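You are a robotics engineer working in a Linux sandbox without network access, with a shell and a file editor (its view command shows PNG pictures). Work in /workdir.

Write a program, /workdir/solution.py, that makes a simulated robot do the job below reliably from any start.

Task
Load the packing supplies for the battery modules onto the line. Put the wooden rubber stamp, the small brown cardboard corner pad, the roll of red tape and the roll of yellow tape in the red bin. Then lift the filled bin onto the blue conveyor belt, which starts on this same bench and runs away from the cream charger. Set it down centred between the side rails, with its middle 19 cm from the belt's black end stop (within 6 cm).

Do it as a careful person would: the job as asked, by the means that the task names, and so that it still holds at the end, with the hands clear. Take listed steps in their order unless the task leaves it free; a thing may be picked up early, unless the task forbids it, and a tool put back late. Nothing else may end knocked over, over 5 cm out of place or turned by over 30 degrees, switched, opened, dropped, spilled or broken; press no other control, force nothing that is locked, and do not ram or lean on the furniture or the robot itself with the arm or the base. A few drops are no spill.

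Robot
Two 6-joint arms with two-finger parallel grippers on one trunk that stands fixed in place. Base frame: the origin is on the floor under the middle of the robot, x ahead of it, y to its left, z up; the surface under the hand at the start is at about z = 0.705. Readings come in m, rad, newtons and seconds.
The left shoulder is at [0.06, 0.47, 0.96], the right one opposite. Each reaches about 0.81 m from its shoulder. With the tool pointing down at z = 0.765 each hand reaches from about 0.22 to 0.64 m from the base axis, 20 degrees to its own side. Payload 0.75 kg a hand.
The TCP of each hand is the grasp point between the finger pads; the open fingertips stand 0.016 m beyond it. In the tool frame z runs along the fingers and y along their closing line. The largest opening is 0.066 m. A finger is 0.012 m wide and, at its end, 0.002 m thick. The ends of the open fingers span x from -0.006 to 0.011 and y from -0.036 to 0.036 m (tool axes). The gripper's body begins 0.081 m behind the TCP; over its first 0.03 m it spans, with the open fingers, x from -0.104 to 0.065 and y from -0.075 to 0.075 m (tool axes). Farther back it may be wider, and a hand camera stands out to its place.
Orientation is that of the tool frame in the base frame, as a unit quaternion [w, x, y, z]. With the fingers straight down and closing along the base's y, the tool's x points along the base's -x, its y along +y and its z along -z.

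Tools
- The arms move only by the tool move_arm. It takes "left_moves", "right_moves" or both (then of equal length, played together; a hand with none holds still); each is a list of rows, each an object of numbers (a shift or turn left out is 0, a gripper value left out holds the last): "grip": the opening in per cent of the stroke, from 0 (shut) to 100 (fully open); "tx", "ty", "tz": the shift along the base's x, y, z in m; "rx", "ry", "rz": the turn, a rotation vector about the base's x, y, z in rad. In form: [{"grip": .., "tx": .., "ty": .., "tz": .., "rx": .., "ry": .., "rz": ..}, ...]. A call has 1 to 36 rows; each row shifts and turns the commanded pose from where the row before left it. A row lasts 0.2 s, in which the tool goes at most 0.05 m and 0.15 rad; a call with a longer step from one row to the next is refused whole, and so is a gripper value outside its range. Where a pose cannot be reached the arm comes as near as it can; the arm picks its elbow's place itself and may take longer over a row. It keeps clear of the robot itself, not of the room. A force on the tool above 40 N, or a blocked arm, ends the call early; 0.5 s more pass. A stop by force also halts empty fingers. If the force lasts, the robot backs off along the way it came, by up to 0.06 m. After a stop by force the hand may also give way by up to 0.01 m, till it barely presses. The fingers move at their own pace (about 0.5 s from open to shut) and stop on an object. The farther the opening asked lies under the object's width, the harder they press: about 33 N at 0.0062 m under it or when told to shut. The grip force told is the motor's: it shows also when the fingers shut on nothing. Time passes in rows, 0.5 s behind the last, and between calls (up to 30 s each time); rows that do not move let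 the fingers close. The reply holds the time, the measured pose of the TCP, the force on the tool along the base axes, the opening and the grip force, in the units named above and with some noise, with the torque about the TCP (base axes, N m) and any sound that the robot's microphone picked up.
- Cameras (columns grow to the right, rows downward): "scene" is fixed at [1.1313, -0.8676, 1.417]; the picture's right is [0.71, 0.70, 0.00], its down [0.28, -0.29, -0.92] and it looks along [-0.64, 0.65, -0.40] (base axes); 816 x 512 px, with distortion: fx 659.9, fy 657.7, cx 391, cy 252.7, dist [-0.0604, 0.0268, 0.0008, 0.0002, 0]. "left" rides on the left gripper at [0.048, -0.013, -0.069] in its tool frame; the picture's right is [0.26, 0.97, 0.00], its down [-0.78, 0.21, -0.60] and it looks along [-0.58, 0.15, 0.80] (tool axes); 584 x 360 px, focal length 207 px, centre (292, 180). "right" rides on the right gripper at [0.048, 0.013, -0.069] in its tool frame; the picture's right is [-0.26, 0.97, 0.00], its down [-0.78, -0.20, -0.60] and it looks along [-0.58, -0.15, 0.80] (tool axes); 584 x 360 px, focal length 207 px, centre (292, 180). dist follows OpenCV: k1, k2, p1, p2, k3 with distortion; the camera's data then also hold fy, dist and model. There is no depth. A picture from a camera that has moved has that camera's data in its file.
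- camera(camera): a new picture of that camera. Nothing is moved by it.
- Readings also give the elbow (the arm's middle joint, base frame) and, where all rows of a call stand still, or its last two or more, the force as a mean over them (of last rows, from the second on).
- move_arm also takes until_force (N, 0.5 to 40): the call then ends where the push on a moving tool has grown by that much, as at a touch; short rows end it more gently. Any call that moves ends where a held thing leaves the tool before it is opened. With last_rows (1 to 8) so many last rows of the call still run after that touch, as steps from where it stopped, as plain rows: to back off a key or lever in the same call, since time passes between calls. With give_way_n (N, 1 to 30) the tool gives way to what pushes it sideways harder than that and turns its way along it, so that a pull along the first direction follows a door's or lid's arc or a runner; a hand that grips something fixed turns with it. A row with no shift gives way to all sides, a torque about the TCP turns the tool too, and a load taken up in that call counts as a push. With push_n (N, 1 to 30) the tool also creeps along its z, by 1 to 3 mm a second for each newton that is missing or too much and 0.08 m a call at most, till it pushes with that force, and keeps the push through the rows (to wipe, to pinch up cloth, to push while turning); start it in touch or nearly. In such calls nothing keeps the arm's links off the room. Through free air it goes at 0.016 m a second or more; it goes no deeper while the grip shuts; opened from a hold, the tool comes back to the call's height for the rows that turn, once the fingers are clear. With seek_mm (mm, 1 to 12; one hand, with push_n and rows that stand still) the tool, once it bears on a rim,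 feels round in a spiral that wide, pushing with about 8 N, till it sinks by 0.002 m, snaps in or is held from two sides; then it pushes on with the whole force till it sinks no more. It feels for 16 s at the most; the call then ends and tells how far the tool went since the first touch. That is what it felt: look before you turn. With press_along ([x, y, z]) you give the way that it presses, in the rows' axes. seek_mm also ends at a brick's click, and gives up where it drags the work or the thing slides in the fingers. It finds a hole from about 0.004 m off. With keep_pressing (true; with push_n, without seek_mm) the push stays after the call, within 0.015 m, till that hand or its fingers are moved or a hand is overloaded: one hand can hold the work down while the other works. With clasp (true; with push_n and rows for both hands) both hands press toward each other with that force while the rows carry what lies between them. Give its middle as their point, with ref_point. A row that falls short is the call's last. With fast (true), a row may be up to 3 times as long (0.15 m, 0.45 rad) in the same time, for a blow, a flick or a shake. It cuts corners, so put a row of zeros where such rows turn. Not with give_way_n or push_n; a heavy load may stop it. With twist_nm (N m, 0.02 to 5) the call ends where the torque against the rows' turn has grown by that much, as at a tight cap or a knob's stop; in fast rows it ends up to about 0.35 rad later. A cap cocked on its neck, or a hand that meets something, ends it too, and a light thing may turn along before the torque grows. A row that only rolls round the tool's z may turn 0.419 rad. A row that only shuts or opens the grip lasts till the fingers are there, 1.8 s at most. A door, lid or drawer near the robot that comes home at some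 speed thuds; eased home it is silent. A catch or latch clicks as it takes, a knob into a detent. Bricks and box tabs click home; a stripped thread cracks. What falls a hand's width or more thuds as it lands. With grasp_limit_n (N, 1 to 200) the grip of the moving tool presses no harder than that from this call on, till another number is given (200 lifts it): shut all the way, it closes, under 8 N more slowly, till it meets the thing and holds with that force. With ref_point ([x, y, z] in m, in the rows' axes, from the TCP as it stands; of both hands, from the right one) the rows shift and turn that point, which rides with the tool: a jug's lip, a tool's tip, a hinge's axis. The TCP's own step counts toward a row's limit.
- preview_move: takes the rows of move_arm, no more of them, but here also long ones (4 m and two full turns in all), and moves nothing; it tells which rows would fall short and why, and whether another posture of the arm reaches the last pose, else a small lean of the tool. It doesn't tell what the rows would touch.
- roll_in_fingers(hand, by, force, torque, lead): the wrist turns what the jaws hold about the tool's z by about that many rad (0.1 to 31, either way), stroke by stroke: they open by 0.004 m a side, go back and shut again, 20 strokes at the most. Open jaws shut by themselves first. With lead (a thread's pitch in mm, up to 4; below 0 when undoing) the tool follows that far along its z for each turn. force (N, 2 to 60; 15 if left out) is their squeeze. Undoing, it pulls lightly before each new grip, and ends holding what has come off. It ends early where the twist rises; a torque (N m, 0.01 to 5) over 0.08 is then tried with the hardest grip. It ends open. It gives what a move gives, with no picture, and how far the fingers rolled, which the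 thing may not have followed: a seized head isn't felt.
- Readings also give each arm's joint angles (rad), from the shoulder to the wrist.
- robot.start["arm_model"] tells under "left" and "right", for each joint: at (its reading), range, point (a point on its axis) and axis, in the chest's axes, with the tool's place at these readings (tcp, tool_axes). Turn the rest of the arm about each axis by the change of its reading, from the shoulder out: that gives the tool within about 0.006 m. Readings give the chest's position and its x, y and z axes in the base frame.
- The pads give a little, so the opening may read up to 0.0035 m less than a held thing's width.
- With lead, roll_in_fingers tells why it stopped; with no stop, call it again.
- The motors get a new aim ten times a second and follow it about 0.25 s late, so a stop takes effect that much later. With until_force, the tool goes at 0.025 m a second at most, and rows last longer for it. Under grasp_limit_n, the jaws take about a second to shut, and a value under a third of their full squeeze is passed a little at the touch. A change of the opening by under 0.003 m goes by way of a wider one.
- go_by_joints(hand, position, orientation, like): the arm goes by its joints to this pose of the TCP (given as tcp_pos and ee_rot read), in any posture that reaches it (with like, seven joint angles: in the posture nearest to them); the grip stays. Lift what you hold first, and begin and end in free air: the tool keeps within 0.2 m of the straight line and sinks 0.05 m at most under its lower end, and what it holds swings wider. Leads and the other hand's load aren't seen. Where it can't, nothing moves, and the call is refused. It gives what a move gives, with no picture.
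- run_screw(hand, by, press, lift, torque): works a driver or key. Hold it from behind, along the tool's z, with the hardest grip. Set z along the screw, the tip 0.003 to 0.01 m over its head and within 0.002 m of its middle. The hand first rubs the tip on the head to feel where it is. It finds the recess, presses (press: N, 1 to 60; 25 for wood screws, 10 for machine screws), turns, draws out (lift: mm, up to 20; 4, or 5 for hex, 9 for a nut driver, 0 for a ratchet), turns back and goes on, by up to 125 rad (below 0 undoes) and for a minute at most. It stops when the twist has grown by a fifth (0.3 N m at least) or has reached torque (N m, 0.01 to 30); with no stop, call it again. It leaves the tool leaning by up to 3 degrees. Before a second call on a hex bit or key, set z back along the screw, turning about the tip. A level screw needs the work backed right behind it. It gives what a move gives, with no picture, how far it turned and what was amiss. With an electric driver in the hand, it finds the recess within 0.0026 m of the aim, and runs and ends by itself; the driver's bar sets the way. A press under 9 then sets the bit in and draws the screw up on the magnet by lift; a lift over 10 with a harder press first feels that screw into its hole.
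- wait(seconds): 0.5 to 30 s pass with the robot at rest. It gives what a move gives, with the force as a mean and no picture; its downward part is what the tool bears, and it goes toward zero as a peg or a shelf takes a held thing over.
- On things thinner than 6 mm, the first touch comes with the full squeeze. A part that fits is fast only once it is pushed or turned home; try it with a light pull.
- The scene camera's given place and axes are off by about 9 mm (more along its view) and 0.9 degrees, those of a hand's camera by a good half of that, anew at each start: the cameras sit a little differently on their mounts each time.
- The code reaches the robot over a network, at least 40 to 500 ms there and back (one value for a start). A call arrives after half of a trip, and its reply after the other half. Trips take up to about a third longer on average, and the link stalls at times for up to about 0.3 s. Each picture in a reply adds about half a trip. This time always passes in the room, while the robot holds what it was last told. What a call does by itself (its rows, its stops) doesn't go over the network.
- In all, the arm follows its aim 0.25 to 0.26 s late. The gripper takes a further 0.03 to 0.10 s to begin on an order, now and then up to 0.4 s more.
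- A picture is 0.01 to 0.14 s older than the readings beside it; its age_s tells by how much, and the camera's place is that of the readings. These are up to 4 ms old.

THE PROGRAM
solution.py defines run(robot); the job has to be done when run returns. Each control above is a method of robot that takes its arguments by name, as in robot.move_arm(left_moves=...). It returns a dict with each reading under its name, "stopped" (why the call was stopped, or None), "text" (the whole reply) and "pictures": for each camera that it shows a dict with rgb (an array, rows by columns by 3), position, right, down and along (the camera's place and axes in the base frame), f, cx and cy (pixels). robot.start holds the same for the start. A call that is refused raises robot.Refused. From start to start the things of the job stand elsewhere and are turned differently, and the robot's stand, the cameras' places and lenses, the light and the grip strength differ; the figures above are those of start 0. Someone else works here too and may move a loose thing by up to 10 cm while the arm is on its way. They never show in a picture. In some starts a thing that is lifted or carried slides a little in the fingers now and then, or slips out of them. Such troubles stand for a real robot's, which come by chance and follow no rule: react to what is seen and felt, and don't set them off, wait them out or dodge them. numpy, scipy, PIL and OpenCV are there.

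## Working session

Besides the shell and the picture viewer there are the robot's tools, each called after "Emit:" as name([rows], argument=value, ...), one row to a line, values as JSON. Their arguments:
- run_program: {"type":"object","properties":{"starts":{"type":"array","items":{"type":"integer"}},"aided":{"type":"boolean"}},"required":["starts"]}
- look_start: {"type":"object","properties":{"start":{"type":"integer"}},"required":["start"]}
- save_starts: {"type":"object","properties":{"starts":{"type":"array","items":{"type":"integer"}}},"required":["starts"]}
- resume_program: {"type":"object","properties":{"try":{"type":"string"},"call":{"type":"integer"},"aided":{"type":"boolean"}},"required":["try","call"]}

Start 0 reads:
time: 0.0
left_tcp_pos: [0.2786, 0.0814, 1.0781]
left_ee_rot: [-0.003, 0.001, 1.0, 0.005]
left_ft_force: [0.1, 0.8, 0.3]
left_moment: [0.05, 0.01, 0.02]
left_width: 0.066
left_gripper_force: 0.1
left_joint angles: [1.058, 0.328, 0.0, 1.066, 0.0, 1.759, 1.056]
left_elbow: [0.1351, 0.3369, 1.225]
right_tcp_pos: [0.2646, -0.1169, 1.0777]
right_ee_rot: [-0.004, 0.0, 1.0, -0.004]
right_ft_force: [-0.3, 0.6, 0.3]
right_moment: [-0.02, 0.04, 0.01]
right_width: 0.066
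right_gripper_force: 0.0
right_joint angles: [1.044, 0.18, 0.0, 1.281, 0.003, 1.693, 1.044]
right_elbow: [0.1159, -0.373, 1.2449]
chest position: [-0.0, 0.0, 0.96]
chest axes: [[1.0, 0.0, 0.0], [0.0, 1.0, 0.0], [0.0, 0.0, 1.0]]
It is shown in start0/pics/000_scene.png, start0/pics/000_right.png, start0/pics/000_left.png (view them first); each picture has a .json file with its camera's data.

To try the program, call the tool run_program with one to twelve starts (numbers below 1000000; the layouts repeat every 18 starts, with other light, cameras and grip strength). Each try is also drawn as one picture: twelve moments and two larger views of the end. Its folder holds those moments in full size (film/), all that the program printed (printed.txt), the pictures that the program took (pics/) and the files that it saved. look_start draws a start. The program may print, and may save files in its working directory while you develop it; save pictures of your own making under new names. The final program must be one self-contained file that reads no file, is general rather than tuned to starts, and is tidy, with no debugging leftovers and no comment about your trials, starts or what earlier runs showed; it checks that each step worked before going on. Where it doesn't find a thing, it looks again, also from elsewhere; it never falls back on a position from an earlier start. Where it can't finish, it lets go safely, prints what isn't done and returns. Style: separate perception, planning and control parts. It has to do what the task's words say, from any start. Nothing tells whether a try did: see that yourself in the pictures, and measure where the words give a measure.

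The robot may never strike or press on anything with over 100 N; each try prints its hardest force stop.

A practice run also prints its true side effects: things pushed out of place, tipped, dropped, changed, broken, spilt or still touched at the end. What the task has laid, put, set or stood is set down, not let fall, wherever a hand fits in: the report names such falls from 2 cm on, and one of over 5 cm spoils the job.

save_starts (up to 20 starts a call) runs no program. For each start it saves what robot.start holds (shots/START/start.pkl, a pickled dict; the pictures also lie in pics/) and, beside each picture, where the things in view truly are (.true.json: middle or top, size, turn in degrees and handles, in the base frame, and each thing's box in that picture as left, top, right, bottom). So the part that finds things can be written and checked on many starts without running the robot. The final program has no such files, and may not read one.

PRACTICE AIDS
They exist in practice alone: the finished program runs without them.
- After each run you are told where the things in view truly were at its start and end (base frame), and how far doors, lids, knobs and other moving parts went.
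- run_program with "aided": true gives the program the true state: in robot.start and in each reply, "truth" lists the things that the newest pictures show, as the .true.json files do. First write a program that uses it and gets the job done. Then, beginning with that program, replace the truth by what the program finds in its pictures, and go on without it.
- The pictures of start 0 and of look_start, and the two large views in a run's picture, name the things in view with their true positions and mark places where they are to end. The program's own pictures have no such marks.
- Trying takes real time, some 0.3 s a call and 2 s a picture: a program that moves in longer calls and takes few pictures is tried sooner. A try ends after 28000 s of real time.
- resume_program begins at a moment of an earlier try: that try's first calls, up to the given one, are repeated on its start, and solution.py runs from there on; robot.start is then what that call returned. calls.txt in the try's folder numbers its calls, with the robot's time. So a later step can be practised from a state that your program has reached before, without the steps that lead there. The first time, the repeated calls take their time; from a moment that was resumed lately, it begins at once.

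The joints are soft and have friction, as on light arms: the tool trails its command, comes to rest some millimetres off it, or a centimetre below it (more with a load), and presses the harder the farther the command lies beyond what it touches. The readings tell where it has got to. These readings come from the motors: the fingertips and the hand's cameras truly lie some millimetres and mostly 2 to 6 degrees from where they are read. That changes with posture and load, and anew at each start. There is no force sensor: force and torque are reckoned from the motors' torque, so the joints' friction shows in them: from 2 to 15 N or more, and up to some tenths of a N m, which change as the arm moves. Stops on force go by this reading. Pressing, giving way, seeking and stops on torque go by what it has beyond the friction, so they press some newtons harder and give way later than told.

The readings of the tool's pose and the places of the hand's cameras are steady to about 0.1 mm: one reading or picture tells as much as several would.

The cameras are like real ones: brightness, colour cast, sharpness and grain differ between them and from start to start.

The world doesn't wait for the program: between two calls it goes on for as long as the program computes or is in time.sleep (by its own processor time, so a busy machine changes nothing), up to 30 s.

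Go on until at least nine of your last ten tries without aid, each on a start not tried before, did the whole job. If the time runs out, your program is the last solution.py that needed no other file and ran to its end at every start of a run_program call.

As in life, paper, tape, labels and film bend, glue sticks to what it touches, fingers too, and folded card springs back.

```bash
cd /workdir; ls -laR . | head -50; cat start0/pics/*.json; nproc; free -g; python3 -c "import cv2, scipy, numpy; print(cv2.__version__, scipy.__version__, numpy.__version__)"; pip list 2>/dev/null
```

```text
.:
total 16
drwxr-xr-x  4 agent agent 4096 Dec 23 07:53 .
drwxr-xr-x 22 root  root  4096 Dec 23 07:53 ..
drwxr-xr-x  2 agent agent 4096 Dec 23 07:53 pics
drwxr-xr-x  3 agent agent 4096 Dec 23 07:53 start0

./pics:
total 8
drwxr-xr-x 2 agent agent 4096 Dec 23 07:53 .
drwxr-xr-x 4 agent agent 4096 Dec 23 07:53 ..

./start0:
total 12
drwxr-xr-x 3 agent agent 4096 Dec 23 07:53 .
drwxr-xr-x 4 agent agent 4096 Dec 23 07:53 ..
drwxr-xr-x 2 agent agent 4096 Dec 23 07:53 pics

./start0/pics:
total 1304
drwxr-xr-x 2 agent agent   4096 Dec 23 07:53 .
drwxr-xr-x 3 agent agent   4096 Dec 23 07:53 ..
-rw-r--r-- 1 agent agent    198 Jan  1  1970 000_left.json
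-rw-r--r-- 1 agent agent 349594 Jan  1  1970 000_left.png
-rw-r--r-- 1 agent agent    200 Jan  1  1970 000_right.json
-rw-r--r-- 1 agent agent 325278 Jan  1  1970 000_right.png
-rw-r--r-- 1 agent agent    275 Jan  1  1970 000_scene.json
-rw-r--r-- 1 agent agent 631754 Jan  1  1970 000_scene.png
{"position": [0.2307, 0.0676, 1.1484], "right": [-0.2559, 0.9667, 0.0106], "down": [0.7791, 0.1996, 0.5942], "along": [0.5723, 0.1603, -0.8042], "f": 207.0, "cx": 292.0, "cy": 180.0, "age_s": 0.031}{"position": [0.2166, -0.1043, 1.1485], "right": [0.2547, 0.967, -0.0118], "down": [0.7805, -0.1983, 0.5928], "along": [0.5709, -0.1602, -0.8053], "f": 207.0, "cx": 292.0, "cy": 180.0, "age_s": 0.017}{"position": [1.1313, -0.8676, 1.417], "right": [0.7128, 0.7014, 0.0], "down": [0.2826, -0.2872, -0.9152], "along": [-0.6419, 0.6524, -0.4029], "f": 659.9, "cx": 391.0, "cy": 252.7, "fy": 657.7, "dist": [-0.0604, 0.0268, 0.0008, 0.0002, 0], "model": "radial", "age_s": 0.055}2
               total        used        free      shared  buff/cache   available
Mem:               3           0           3           0           0           3
Swap:              0           0           0
4.12.0 1.16.1 2.3.5
```

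View /workdir/start0/pics/000_scene.png

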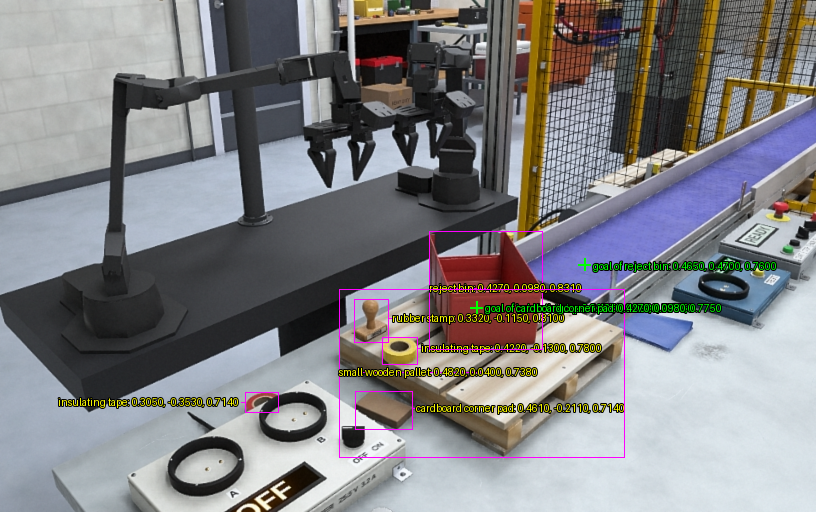

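View /workdir/start0/pics/000_right.png

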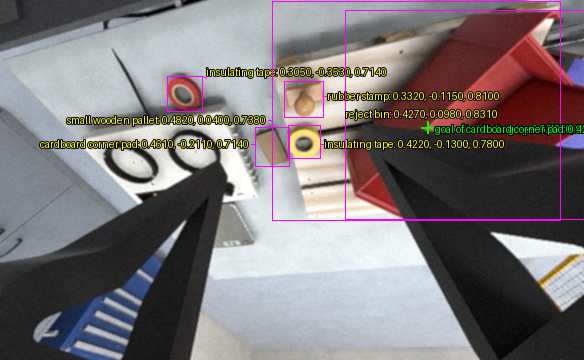

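View /workdir/start0/pics/000_left.png

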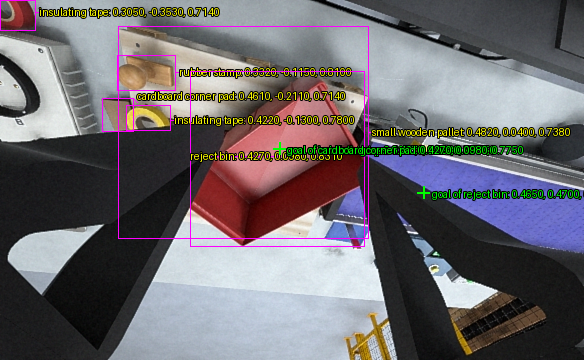

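Emit:
save_starts(starts=[0,1,2,3,4,5,6,7,8,9,10,11,12,13,14,15,16,17])

```text
shots/0: start.pkl, pics/000_scene.true.json, pics/000_right.true.json, pics/000_left.true.json
shots/1: start.pkl, pics/000_scene.true.json, pics/000_right.true.json, pics/000_left.true.json
shots/2: start.pkl, pics/000_scene.true.json, pics/000_right.true.json, pics/000_left.true.json
shots/3: start.pkl, pics/000_scene.true.json, pics/000_right.true.json, pics/000_left.true.json
shots/4: start.pkl, pics/000_scene.true.json, pics/000_right.true.json, pics/000_left.true.json
shots/5: start.pkl, pics/000_scene.true.json, pics/000_right.true.json, pics/000_left.true.json
shots/6: start.pkl, pics/000_scene.true.json, pics/000_right.true.json, pics/000_left.true.json
shots/7: start.pkl, pics/000_scene.true.json, pics/000_right.true.json, pics/000_left.true.json
shots/8: start.pkl, pics/000_scene.true.json, pics/000_right.true.json, pics/000_left.true.json
shots/9: start.pkl, pics/000_scene.true.json, pics/000_right.true.json, pics/000_left.true.json
shots/10: start.pkl, pics/000_scene.true.json, pics/000_right.true.json, pics/000_left.true.json
shots/11: start.pkl, pics/000_scene.true.json, pics/000_right.true.json, pics/000_left.true.json
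shots/12: start.pkl, pics/000_scene.true.json, pics/000_right.true.json, pics/000_left.true.json
shots/13: start.pkl, pics/000_scene.true.json, pics/000_right.true.json, pics/000_left.true.json
shots/14: start.pkl, pics/000_scene.true.json, pics/000_right.true.json, pics/000_left.true.json
shots/15: start.pkl, pics/000_scene.true.json, pics/000_right.true.json, pics/000_left.true.json
shots/16: start.pkl, pics/000_scene.true.json, pics/000_right.true.json, pics/000_left.true.json
shots/17: start.pkl, pics/000_scene.true.json, pics/000_right.true.json, pics/000_left.true.json
```

```bash
cd /workdir; ls -R shots/0; cat shots/0/pics/000_scene.true.json; echo; python3 -c "
import pickle
d=pickle.load(open('shots/0/start.pkl','rb'))
for k,v in d.items():
    if k=='pictures':
        for c,p in v.items():
            print(c,{a:(b if a!='rgb' else b.shape) for a,b in p.items()})
    else: print(k,repr(v))
"
```

```text
shots/0:
pics
start.pkl

shots/0/pics:
000_left.json
000_left.png
000_left.true.json
000_right.json
000_right.png
000_right.true.json
000_scene.json
000_scene.png
000_scene.true.json
{"time_s": 0.0, "things": [{"name": "rubber stamp", "centre": [0.332, -0.115, 0.81], "size": [0.062, 0.032, 0.078], "yaw": 90.0, "tilt": 0, "foot_top_z": [0.771, 0.849], "handles": [[0.332, -0.115, 0.832]], "box": [354, 299, 388, 342]}, {"name": "reject bin", "top": [0.427, 0.098, 0.775], "size": [0.156, 0.266], "yaw": -131.0}, {"name": "insulating tape", "centre": [0.422, -0.13, 0.78], "size": [0.062, 0.062, 0.019], "yaw": 90.0, "tilt": 0, "foot_top_z": [0.771, 0.79], "box": [382, 337, 417, 364]}, {"name": "insulating tape", "centre": [0.305, -0.353, 0.714], "size": [0.062, 0.062, 0.019], "yaw": 38.0, "tilt": 0, "foot_top_z": [0.705, 0.724], "box": [245, 392, 278, 412]}, {"name":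 "cardboard corner pad", "centre": [0.461, -0.211, 0.714], "size": [0.09, 0.05, 0.018], "yaw": -171.0, "tilt": 0, "foot_top_z": [0.705, 0.723], "box": [355, 391, 412, 429]}, {"name": "reject bin", "centre": [0.427, 0.098, 0.831], "size": [0.17, 0.28, 0.12], "yaw": -131.0, "tilt": 0, "foot_top_z": [0.771, 0.891], "handles": [[0.324, 0.188, 0.833]], "box": [429, 231, 542, 349]}, {"name": "conveyor loading spot", "top": [0.465, 0.47, 0.76], "size": [0.15, 0.21], "yaw": 90.0}, {"name": "small wooden pallet", "centre": [0.482, 0.04, 0.738], "size": [0.4, 0.4, 0.066], "yaw": 90.0, "tilt": 0, "foot_top_z": [0.705, 0.771], "box": [339, 289, 624, 457]}]}
stopped None
text 'time: 0.0\nleft_tcp_pos: [0.2786, 0.0814, 1.0781]\nleft_ee_rot: [-0.003, 0.001, 1.0, 0.005]\nleft_ft_force: [0.1, 0.8, 0.3]\nleft_moment: [0.05, 0.01, 0.02]\nleft_width: 0.066\nleft_gripper_force: 0.1\nleft_joint angles: [1.058, 0.328, 0.0, 1.066, 0.0, 1.759, 1.056]\nleft_elbow: [0.1351, 0.3369, 1.225]\nright_tcp_pos: [0.2646, -0.1169, 1.0777]\nright_ee_rot: [-0.004, 0.0, 1.0, -0.004]\nright_ft_force: [-0.3, 0.6, 0.3]\nright_moment: [-0.02, 0.04, 0.01]\nright_width: 0.066\nright_gripper_force: 0.0\nright_joint angles: [1.044, 0.18, 0.0, 1.281, 0.003, 1.693, 1.044]\nright_elbow: [0.1159, -0.373, 1.2449]\nchest position: [-0.0, 0.0, 0.96]\nchest axes: [[1.0, 0.0, 0.0], [0.0, 1.0, 0.0], [0.0, 0.0, 1.0]]'
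time 0.0
left_tcp_pos [0.2786, 0.0814, 1.0781]
left_ee_rot [-0.003, 0.001, 1.0, 0.005]
left_ft_force [0.1, 0.8, 0.3]
left_moment [0.05, 0.01, 0.02]
left_width 0.066
left_gripper_force 0.1
left_joint angles [1.058, 0.328, 0.0, 1.066, 0.0, 1.759, 1.056]
left_elbow [0.1351, 0.3369, 1.225]
right_tcp_pos [0.2646, -0.1169, 1.0777]
right_ee_rot [-0.004, 0.0, 1.0, -0.004]
right_ft_force [-0.3, 0.6, 0.3]
right_moment [-0.02, 0.04, 0.01]
right_width 0.066
right_gripper_force 0.0
right_joint angles [1.044, 0.18, 0.0, 1.281, 0.003, 1.693, 1.044]
right_elbow [0.1159, -0.373, 1.2449]
chest position [-0.0, 0.0, 0.96]
chest axes [[1.0, 0.0, 0.0], [0.0, 1.0, 0.0], [0.0, 0.0, 1.0]]
scene {'position': array([ 1.1313, -0.8676,  1.417 ]), 'right': array([0.7128, 0.7014, 0.    ]), 'down': array([ 0.2826, -0.2872, -0.9152]), 'along': array([-0.6419,  0.6524, -0.4029]), 'f': 659.9, 'cx': 391.0, 'cy': 252.7, 'fy': 657.7, 'dist': array([-0.0604,  0.0268,  0.0008,  0.0002,  0.    ]), 'model': 'radial', 'age_s': 0.055, 'rgb': (512, 816, 3)}
right {'position': array([ 0.2166, -0.1043,  1.1485]), 'right': array([ 0.2547,  0.967 , -0.0118]), 'down': array([ 0.7805, -0.1983,  0.5928]), 'along': array([ 0.5709, -0.1602, -0.8053]), 'f': 207.0, 'cx': 292.0, 'cy': 180.0, 'age_s': 0.017, 'rgb': (360, 584, 3)}
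left {'position': array([0.2307, 0.0676, 1.1484]), 'right': array([-0.2559,  0.9667,  0.0106]), 'down': array([0.7791, 0.1996, 0.5942]), 'along': array([ 0.5723,  0.1603, -0.8042]), 'f': 207.0, 'cx': 292.0, 'cy': 180.0, 'age_s': 0.031, 'rgb': (360, 584, 3)}
arm_model {'left': {'at': [1.05837, 0.3276, 0.0, 1.06605, 0.00087, 1.75999, 1.0568], 'range': [[-3.05433, 3.05433], [-1.81514, 1.22173], [0.0, 0.0], [0.03491, 3.10669], [-3.05433, 3.05433], [-1.8326, 2.19911], [-3.05433, 3.05433]], 'point': [[0.06, 0.47, -0.048], [0.06, 0.47, 0.0], [0.06, 0.47, 0.0], [0.135, 0.3367, 0.2649], [0.2315, 0.1652, 0.3001], [0.2798, 0.0794, 0.3178], [0.2791, 0.0804, 0.213]], 'axis': [[0.0, 0.0, -1.0], [0.8715, 0.4903, 0.0], [0.0, 0.0, 0.0], [0.8715, 0.4903, 0.0], [-0.4827, 0.8579, -0.1762], [0.8716, 0.4902, -0.0008], [0.0066, -0.0102, 0.9999]], 'slides': [False, False, False, False, False, False, False], 'tcp': [0.2785, 0.0814, 0.118], 'tool_axes': [[-1.0, 0.0009, 0.0059], [0.001, 0.9999, 0.0102], [-0.0058, 0.0102, -0.9999]]}, 'right': {'at': [1.04423, 0.17977, 0.0, 1.28107, 0.00279, 1.69297, 1.04353], 'range': [[-3.05433, 3.05433], [-1.81514, 1.22173], [0.0, 0.0], [0.03491, 3.10669], [-3.05433, 3.05433], [-1.8326, 2.19911], [-3.05433, 3.05433]], 'point': [[0.06, -0.47, -0.0481], [0.06, -0.47, 0.0], [0.06, -0.47, 0.0], [0.1164, -0.373, 0.2845], [0.2163, -0.2011, 0.3064], [0.2663, -0.1152, 0.3174], [0.2654, -0.1161, 0.2127]], 'axis': [[0.0, 0.0, 1.0], [-0.8645, 0.5026, 0.0], [0.0, 0.0, 0.0], [-0.8645, 0.5026, 0.0], [0.4995, 0.8593, 0.1097], [-0.8647, 0.5023, 0.0027], [-0.0085, -0.0093, -0.9999]], 'slides': [False, False, False, False, False, False, False], 'tcp': [0.2646, -0.117, 0.1177], 'tool_axes': [[-1.0, -0.0003, 0.0078], [-0.0003, 1.0, -0.0093], [-0.0077, -0.0093, -0.9999]]}}
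```

```bash
cd /workdir; mkdir -p dev; cat > dev/summ.py <<'E'
import pickle, json, numpy as np
from PIL import Image
for s in range(18):
    d=pickle.load(open(f'shots/{s}/start.pkl','rb'))
    t=json.load(open(f'shots/{s}/pics/000_scene.true.json'))['things']
    print('---',s, d['left_tcp_pos'], d['right_tcp_pos'], d['scene']['position'], d['scene']['along'], d['scene']['f'], d['chest position'])
    for x in t:
        print('   ',x['name'], x.get('centre',x.get('top')), x['size'], x['yaw'], x.get('tilt'), x.get('handles',''), 'box' in x)
for k in range(3):
    im=Image.new('RGB',(816*2,512*3))
    for i in range(6):
        d=pickle.load(open(f'shots/{k*6+i}/start.pkl','rb'))
        im.paste(Image.fromarray(d['scene']['rgb']),((i%2)*816,(i//2)*512))
    im.save(f'dev/m{k}.png')
E
python3 dev/summ.py
```

```text
Traceback (most recent call last):
  File "/workdir/dev/summ.py", line 6, in <module>
    print('---',s, d['left_tcp_pos'], d['right_tcp_pos'], d['scene']['position'], d['scene']['along'], d['scene']['f'], d['chest position'])
                                                          ~^^^^^^^^^
KeyError: 'scene'
```

View /workdir/dev/m0.png

```text
The path /workdir/dev/m0.png does not exist. Please provide a valid path.
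```

```bash
cd /workdir; sed -i "s/d\['scene'\]/d['pictures']['scene']/g" dev/summ.py; python3 dev/summ.py
```

```text
--- 0 [0.2786, 0.0814, 1.0781] [0.2646, -0.1169, 1.0777] [ 1.1313 -0.8676  1.417 ] [-0.6419  0.6524 -0.4029] 659.9 [-0.0, 0.0, 0.96]
    rubber stamp [0.332, -0.115, 0.81] [0.062, 0.032, 0.078] 90.0 0 [[0.332, -0.115, 0.832]] True
    reject bin [0.427, 0.098, 0.775] [0.156, 0.266] -131.0 None  False
    insulating tape [0.422, -0.13, 0.78] [0.062, 0.062, 0.019] 90.0 0  True
    insulating tape [0.305, -0.353, 0.714] [0.062, 0.062, 0.019] 38.0 0  True
    cardboard corner pad [0.461, -0.211, 0.714] [0.09, 0.05, 0.018] -171.0 0  True
    reject bin [0.427, 0.098, 0.831] [0.17, 0.28, 0.12] -131.0 0 [[0.324, 0.188, 0.833]] True
    conveyor loading spot [0.465, 0.47, 0.76] [0.15, 0.21] 90.0 None  False
    small wooden pallet [0.482, 0.04, 0.738] [0.4, 0.4, 0.066] 90.0 0  True
--- 1 [0.2711, 0.1036, 1.0987] [0.2671, -0.1117, 1.113] [1.3533 0.1785 1.1627] [-0.9677 -0.0842 -0.2376] 615.9 [-0.0, -0.0002, 0.9601]
    rubber stamp [0.406, -0.112, 0.81] [0.062, 0.032, 0.078] -56.0 0 [[0.406, -0.112, 0.832]] True
    reject bin [0.496, 0.073, 0.775] [0.156, 0.266] -70.0 None  False
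    insulating tape [0.513, -0.13, 0.78] [0.062, 0.062, 0.019] 90.0 0  True
    insulating tape [0.347, -0.226, 0.714] [0.062, 0.062, 0.019] 28.0 0  True
    cardboard corner pad [0.619, -0.226, 0.714] [0.09, 0.05, 0.018] 21.0 0  True
    reject bin [0.496, 0.073, 0.831] [0.17, 0.28, 0.12] -70.0 0 [[0.367, 0.027, 0.833]] True
    conveyor loading spot [0.565, 0.47, 0.76] [0.15, 0.21] 90.0 None  False
--- 2 [0.2712, 0.1018, 1.078] [0.3092, -0.172, 1.0785] [1.6029 0.4038 1.2469] [-0.9441 -0.2122 -0.2521] 659.9 [0.0, 0.0002, 0.9599]
    rubber stamp [0.351, -0.116, 0.81] [0.062, 0.032, 0.078] 168.0 0 [[0.351, -0.116, 0.832]] True
    reject bin [0.439, 0.115, 0.775] [0.156, 0.266] 99.0 None  False
    insulating tape [0.461, -0.13, 0.78] [0.062, 0.062, 0.019] 90.0 0  True
    insulating tape [0.302, -0.244, 0.714] [0.062, 0.062, 0.019] -1.0 0  True
    cardboard corner pad [0.409, -0.319, 0.714] [0.09, 0.05, 0.018] 98.0 0  True
    reject bin [0.439, 0.115, 0.831] [0.17, 0.28, 0.12] 99.0 0 [[0.574, 0.136, 0.833]] True
    conveyor loading spot [0.565, 0.47, 0.76] [0.15, 0.21] 90.0 None  False
    small wooden pallet [0.521, 0.04, 0.738] [0.4, 0.4, 0.066] 90.0 0  True
--- 3 [0.2659, 0.1156, 1.0778] [0.2685, -0.1093, 1.0783] [ 1.2296 -0.056   1.3078] [-0.8976  0.1588 -0.4113] 596.7 [-0.0002, 0.0001, 0.96]
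    rubber stamp [0.376, -0.123, 0.81] [0.062, 0.032, 0.078] 134.0 0 [[0.376, -0.123, 0.832]] True
    reject bin [0.441, 0.116, 0.775] [0.156, 0.266] -72.0 None  False
    insulating tape [0.459, -0.13, 0.78] [0.062, 0.062, 0.019] 90.0 0  True
    insulating tape [0.325, -0.333, 0.714] [0.062, 0.062, 0.019] 11.0 0  True
    cardboard corner pad [0.502, -0.233, 0.714] [0.09, 0.05, 0.018] 180.0 0  True
    reject bin [0.441, 0.116, 0.831] [0.17, 0.28, 0.12] -72.0 0 [[0.311, 0.074, 0.833]] True
    conveyor loading spot [0.515, 0.47, 0.76] [0.15, 0.21] 90.0 None  False
    small wooden pallet [0.519, 0.04, 0.738] [0.4, 0.4, 0.066] 90.0 0  True
--- 4 [0.3121, 0.1678, 1.078] [0.3143, -0.1636, 1.1036] [ 0.5198 -0.7844  1.296 ] [-0.2554  0.8443 -0.4712] 462.0 [0.0001, -0.0001, 0.9601]
    rubber stamp [0.362, 0.006, 0.81] [0.062, 0.032, 0.078] -64.0 0 [[0.362, 0.006, 0.832]] True
    reject bin [0.544, 0.097, 0.775] [0.156, 0.266] -20.0 None  False
    insulating tape [0.453, -0.13, 0.78] [0.062, 0.062, 0.019] 90.0 0  True
    insulating tape [0.302, -0.314, 0.714] [0.062, 0.062, 0.019] -58.0 0  True
    cardboard corner pad [0.449, -0.217, 0.714] [0.09, 0.05, 0.018] 31.0 0  True
    reject bin [0.544, 0.097, 0.831] [0.17, 0.28, 0.12] -20.0 0 [[0.497, -0.032, 0.833]] True
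    small wooden pallet [0.513, 0.04, 0.738] [0.4, 0.4, 0.066] 90.0 0  True
--- 5 [0.2639, 0.1212, 1.0779] [0.2651, -0.1173, 1.1227] [1.3332 0.2905 1.3105] [-0.9    -0.2268 -0.3724] 657.1 [-0.0002, -0.0002, 0.96]
    rubber stamp [0.398, -0.093, 0.81] [0.062, 0.032, 0.078] 155.0 0 [[0.398, -0.093, 0.832]] True
    reject bin [0.503, 0.068, 0.775] [0.156, 0.266] -107.0 None  False
    insulating tape [0.496, -0.13, 0.78] [0.062, 0.062, 0.019] 90.0 0  True
    insulating tape [0.287, -0.253, 0.714] [0.062, 0.062, 0.019] -90.0 0  True
    cardboard corner pad [0.655, -0.277, 0.714] [0.09, 0.05, 0.018] 23.0 0  True
    reject bin [0.503, 0.068, 0.831] [0.17, 0.28, 0.12] -107.0 0 [[0.372, 0.108, 0.833]] True
    conveyor loading spot [0.465, 0.47, 0.76] [0.15, 0.21] 90.0 None  False
--- 6 [0.2587, 0.1319, 1.107] [0.3155, -0.1611, 1.0781] [1.2588 0.1262 1.3366] [-0.9005 -0.0261 -0.434 ] 613.6 [-0.0001, 0.0001, 0.96]
    rubber stamp [0.382, -0.102, 0.81] [0.062, 0.032, 0.078] -69.0 0 [[0.382, -0.102, 0.832]] True
    reject bin [0.441, 0.099, 0.775] [0.156, 0.266] 105.0 None  False
    insulating tape [0.466, -0.13, 0.78] [0.062, 0.062, 0.019] 90.0 0  True
    insulating tape [0.303, -0.236, 0.714] [0.062, 0.062, 0.019] -134.0 0  True
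    cardboard corner pad [0.57, -0.236, 0.714] [0.09, 0.05, 0.018] -23.0 0  True
    reject bin [0.441, 0.099, 0.831] [0.17, 0.28, 0.12] 105.0 0 [[0.574, 0.134, 0.833]] True
    conveyor loading spot [0.465, 0.47, 0.76] [0.15, 0.21] 90.0 None  FalseTraceback (most recent call last):
  File "/workdir/dev/summ.py", line 8, in <module>
    print('   ',x['name'], x.get('centre',x.get('top')), x['size'], x['yaw'], x.get('tilt'), x.get('handles',''), 'box' in x)
                                                         ~^^^^^^^^
KeyError: 'size'
```

View /workdir/dev/m0.png

```text
The path /workdir/dev/m0.png does not exist. Please provide a valid path.
```

```bash
cd /workdir; cat > dev/summ.py <<'E'
import pickle, json, numpy as np
from PIL import Image
for s in range(18):
    d=pickle.load(open(f'shots/{s}/start.pkl','rb'))
    seen=[]
    for c in ('scene','left','right'):
      for x in json.load(open(f'shots/{s}/pics/000_{c}.true.json'))['things']:
        x.pop('box',None); x.pop('foot_top_z',None); x.pop('tilt',None); x.pop('handles',None)
        if x not in seen: seen.append(x)
    p=d['pictures']['scene']
    if s>=4:
      print('---',s, p['position'], p['along'], p['f'])
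      for x in seen:
        if x['name']=='reject bin' and 'top' in x: continue
        print('   ',*x.values())
for k in range(3):
    im=Image.new('RGB',(816*2,512*3))
    for i in range(6):
        d=pickle.load(open(f'shots/{k*6+i}/start.pkl','rb'))
        im.paste(Image.fromarray(d['pictures']['scene']['rgb']),((i%2)*816,(i//2)*512))
    im.save(f'dev/m{k}.png')
E
python3 dev/summ.py
```

```text
--- 4 [ 0.5198 -0.7844  1.296 ] [-0.2554  0.8443 -0.4712] 462.0
    rubber stamp [0.362, 0.006, 0.81] [0.062, 0.032, 0.078] -64.0
    insulating tape [0.453, -0.13, 0.78] [0.062, 0.062, 0.019] 90.0
    insulating tape [0.302, -0.314, 0.714] [0.062, 0.062, 0.019] -58.0
    cardboard corner pad [0.449, -0.217, 0.714] [0.09, 0.05, 0.018] 31.0
    reject bin [0.544, 0.097, 0.831] [0.17, 0.28, 0.12] -20.0
    small wooden pallet [0.513, 0.04, 0.738] [0.4, 0.4, 0.066] 90.0
--- 5 [1.3332 0.2905 1.3105] [-0.9    -0.2268 -0.3724] 657.1
    rubber stamp [0.398, -0.093, 0.81] [0.062, 0.032, 0.078] 155.0
    insulating tape [0.496, -0.13, 0.78] [0.062, 0.062, 0.019] 90.0
    insulating tape [0.287, -0.253, 0.714] [0.062, 0.062, 0.019] -90.0
    cardboard corner pad [0.655, -0.277, 0.714] [0.09, 0.05, 0.018] 23.0
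    reject bin [0.503, 0.068, 0.831] [0.17, 0.28, 0.12] -107.0
    conveyor loading spot [0.465, 0.47, 0.76] [0.15, 0.21] 90.0
--- 6 [1.2588 0.1262 1.3366] [-0.9005 -0.0261 -0.434 ] 613.6
    rubber stamp [0.382, -0.102, 0.81] [0.062, 0.032, 0.078] -69.0
    insulating tape [0.466, -0.13, 0.78] [0.062, 0.062, 0.019] 90.0
    insulating tape [0.303, -0.236, 0.714] [0.062, 0.062, 0.019] -134.0
    cardboard corner pad [0.57, -0.236, 0.714] [0.09, 0.05, 0.018] -23.0
    reject bin [0.441, 0.099, 0.831] [0.17, 0.28, 0.12] 105.0
    conveyor loading spot [0.465, 0.47, 0.76] [0.15, 0.21] 90.0
    charger switch [0.525, -0.34, 0.769] turns [0.0, 0.0, -1.0] [0.525, -0.34, 0.755] -45.0 [-45.0, 45.0]
    small wooden pallet [0.526, 0.04, 0.738] [0.4, 0.4, 0.066] 90.0
--- 7 [ 0.8265 -1.095   1.2988] [-0.4229  0.8467 -0.323 ] 659.9
    rubber stamp [0.33, -0.128, 0.81] [0.062, 0.032, 0.078] 15.0
    insulating tape [0.431, -0.13, 0.78] [0.062, 0.062, 0.019] 90.0
    insulating tape [0.308, -0.343, 0.714] [0.062, 0.062, 0.019] 40.0
    cardboard corner pad [0.423, -0.218, 0.714] [0.09, 0.05, 0.018] -169.0
    reject bin [0.413, 0.076, 0.831] [0.17, 0.28, 0.12] -118.0
    conveyor loading spot [0.515, 0.47, 0.76] [0.15, 0.21] 90.0
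    small wooden pallet [0.491, 0.04, 0.738] [0.4, 0.4, 0.066] 90.0
--- 8 [1.2966 0.2346 1.1475] [-0.9682 -0.0814 -0.2364] 577.8
    rubber stamp [0.358, -0.081, 0.81] [0.062, 0.032, 0.078] -140.0
    insulating tape [0.466, -0.08, 0.78] [0.062, 0.062, 0.019] 90.0
    insulating tape [0.311, -0.249, 0.714] [0.062, 0.062, 0.019] 150.0
    cardboard corner pad [0.601, -0.162, 0.714] [0.09, 0.05, 0.018] -15.0
    reject bin [0.467, 0.116, 0.831] [0.17, 0.28, 0.12] -96.0
    conveyor loading spot [0.565, 0.52, 0.76] [0.15, 0.21] 90.0
    small wooden pallet [0.526, 0.09, 0.738] [0.4, 0.4, 0.066] 90.0
--- 9 [ 0.4049 -0.7343  1.2109] [-0.1421  0.9152 -0.377 ] 469.7
    rubber stamp [0.34, -0.115, 0.81] [0.062, 0.032, 0.078] 90.0
    insulating tape [0.43, -0.13, 0.78] [0.062, 0.062, 0.019] 90.0
    insulating tape [0.34, -0.22, 0.714] [0.062, 0.062, 0.019] 90.0
    cardboard corner pad [0.45, -0.23, 0.714] [0.09, 0.05, 0.018] -180.0
    reject bin [0.4, 0.08, 0.831] [0.17, 0.28, 0.12] -180.0
    conveyor loading spot [0.565, 0.47, 0.76] [0.15, 0.21] 90.0
    small wooden pallet [0.49, 0.04, 0.738] [0.4, 0.4, 0.066] 90.0
    sprung contact pin [0.515, -0.347, 0.754] slides [0.0, 0.0, -1.0] -0.0 [0.0, 0.003]
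    sprung contact pin [0.515, -0.37, 0.754] slides [0.0, 0.0, -1.0] -0.0 [0.0, 0.003]
--- 10 [ 1.2749 -0.0163  1.2314] [-0.9287  0.1545 -0.3372] 568.5
    rubber stamp [0.371, -0.123, 0.81] [0.062, 0.032, 0.078] -119.0
    insulating tape [0.461, -0.13, 0.78] [0.062, 0.062, 0.019] 90.0
    insulating tape [0.347, -0.263, 0.714] [0.062, 0.062, 0.019] -27.0
    cardboard corner pad [0.542, -0.228, 0.714] [0.09, 0.05, 0.018] 17.0
    reject bin [0.438, 0.067, 0.831] [0.17, 0.28, 0.12] 108.0
    conveyor loading spot [0.565, 0.47, 0.76] [0.15, 0.21] 90.0
    small wooden pallet [0.521, 0.04, 0.738] [0.4, 0.4, 0.066] 90.0
--- 11 [ 0.9401 -0.5547  1.2781] [-0.6299  0.6238 -0.4626] 467.5
    rubber stamp [0.416, -0.132, 0.81] [0.062, 0.032, 0.078] 23.0
    insulating tape [0.516, -0.13, 0.78] [0.062, 0.062, 0.019] 90.0
    insulating tape [0.309, -0.185, 0.714] [0.062, 0.062, 0.019] 49.0
    cardboard corner pad [0.564, -0.204, 0.714] [0.09, 0.05, 0.018] 7.0
    reject bin [0.577, 0.053, 0.831] [0.17, 0.28, 0.12] -66.0
    conveyor loading spot [0.465, 0.47, 0.76] [0.15, 0.21] 90.0
--- 12 [ 1.2028 -0.1563  1.3221] [-0.8341  0.2889 -0.4699] 525.3
    rubber stamp [0.388, -0.113, 0.81] [0.062, 0.032, 0.078] 31.0
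    insulating tape [0.471, -0.13, 0.78] [0.062, 0.062, 0.019] 90.0
    insulating tape [0.286, -0.237, 0.714] [0.062, 0.062, 0.019] -47.0
    cardboard corner pad [0.555, -0.229, 0.714] [0.09, 0.05, 0.018] -16.0
    reject bin [0.493, 0.121, 0.831] [0.17, 0.28, 0.12] -73.0
    conveyor loading spot [0.515, 0.47, 0.76] [0.15, 0.21] 90.0
    small wooden pallet [0.531, 0.04, 0.738] [0.4, 0.4, 0.066] 90.0
--- 13 [ 1.2596 -0.1363  1.2904] [-0.8547  0.319  -0.4096] 562.6
    rubber stamp [0.404, -0.083, 0.81] [0.062, 0.032, 0.078] 81.0
    insulating tape [0.516, -0.08, 0.78] [0.062, 0.062, 0.019] 90.0
    insulating tape [0.402, -0.22, 0.714] [0.062, 0.062, 0.019] 94.0
    cardboard corner pad [0.559, -0.171, 0.714] [0.09, 0.05, 0.018] 98.0
    reject bin [0.519, 0.152, 0.831] [0.17, 0.28, 0.12] -54.0
    conveyor loading spot [0.615, 0.52, 0.76] [0.15, 0.21] 90.0
    small wooden pallet [0.576, 0.09, 0.738] [0.4, 0.4, 0.066] 90.0
--- 14 [1.2299 0.0371 1.1885] [-0.9635  0.0719 -0.2577] 625.1
    rubber stamp [0.307, -0.13, 0.81] [0.062, 0.032, 0.078] -169.0
    insulating tape [0.389, -0.13, 0.78] [0.062, 0.062, 0.019] 90.0
    insulating tape [0.268, -0.339, 0.714] [0.062, 0.062, 0.019] -50.0
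    cardboard corner pad [0.417, -0.233, 0.714] [0.09, 0.05, 0.018] -161.0
    reject bin [0.399, 0.042, 0.831] [0.17, 0.28, 0.12] -85.0
    conveyor loading spot [0.465, 0.47, 0.76] [0.15, 0.21] 90.0
    small wooden pallet [0.449, 0.04, 0.738] [0.4, 0.4, 0.066] 90.0
--- 15 [ 1.2673 -0.2853  1.2806] [-0.813   0.3766 -0.4442] 489.8
    rubber stamp [0.512, -0.131, 0.81] [0.062, 0.032, 0.078] -135.0
    insulating tape [0.606, -0.13, 0.78] [0.062, 0.062, 0.019] 90.0
    insulating tape [0.401, -0.296, 0.714] [0.062, 0.062, 0.019] -129.0
    cardboard corner pad [0.676, -0.223, 0.714] [0.09, 0.05, 0.018] -27.0
    reject bin [0.588, 0.029, 0.831] [0.17, 0.28, 0.12] 92.0
    conveyor loading spot [0.615, 0.47, 0.76] [0.15, 0.21] 90.0
--- 16 [ 0.8442 -0.7578  1.1386] [-0.4794  0.8312 -0.2815] 500.1
    rubber stamp [0.41, -0.136, 0.81] [0.062, 0.032, 0.078] 26.0
    insulating tape [0.499, -0.13, 0.78] [0.062, 0.062, 0.019] 90.0
    insulating tape [0.437, -0.315, 0.714] [0.062, 0.062, 0.019] 72.0
    cardboard corner pad [0.428, -0.218, 0.714] [0.09, 0.05, 0.018] -173.0
    reject bin [0.473, 0.11, 0.831] [0.17, 0.28, 0.12] -156.0
    conveyor loading spot [0.665, 0.47, 0.76] [0.15, 0.21] 90.0
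--- 17 [1.3077 0.0697 1.2992] [-0.9129  0.046  -0.4056] 584.1
    rubber stamp [0.416, -0.127, 0.81] [0.062, 0.032, 0.078] 16.0
    insulating tape [0.499, -0.13, 0.78] [0.062, 0.062, 0.019] 90.0
    insulating tape [0.325, -0.215, 0.714] [0.062, 0.062, 0.019] 0.0
    cardboard corner pad [0.608, -0.229, 0.714] [0.09, 0.05, 0.018] 31.0
    reject bin [0.482, 0.098, 0.831] [0.17, 0.28, 0.12] 170.0
    conveyor loading spot [0.565, 0.47, 0.76] [0.15, 0.21] 90.0
    small wooden pallet [0.559, 0.04, 0.738] [0.4, 0.4, 0.066] 90.0
```

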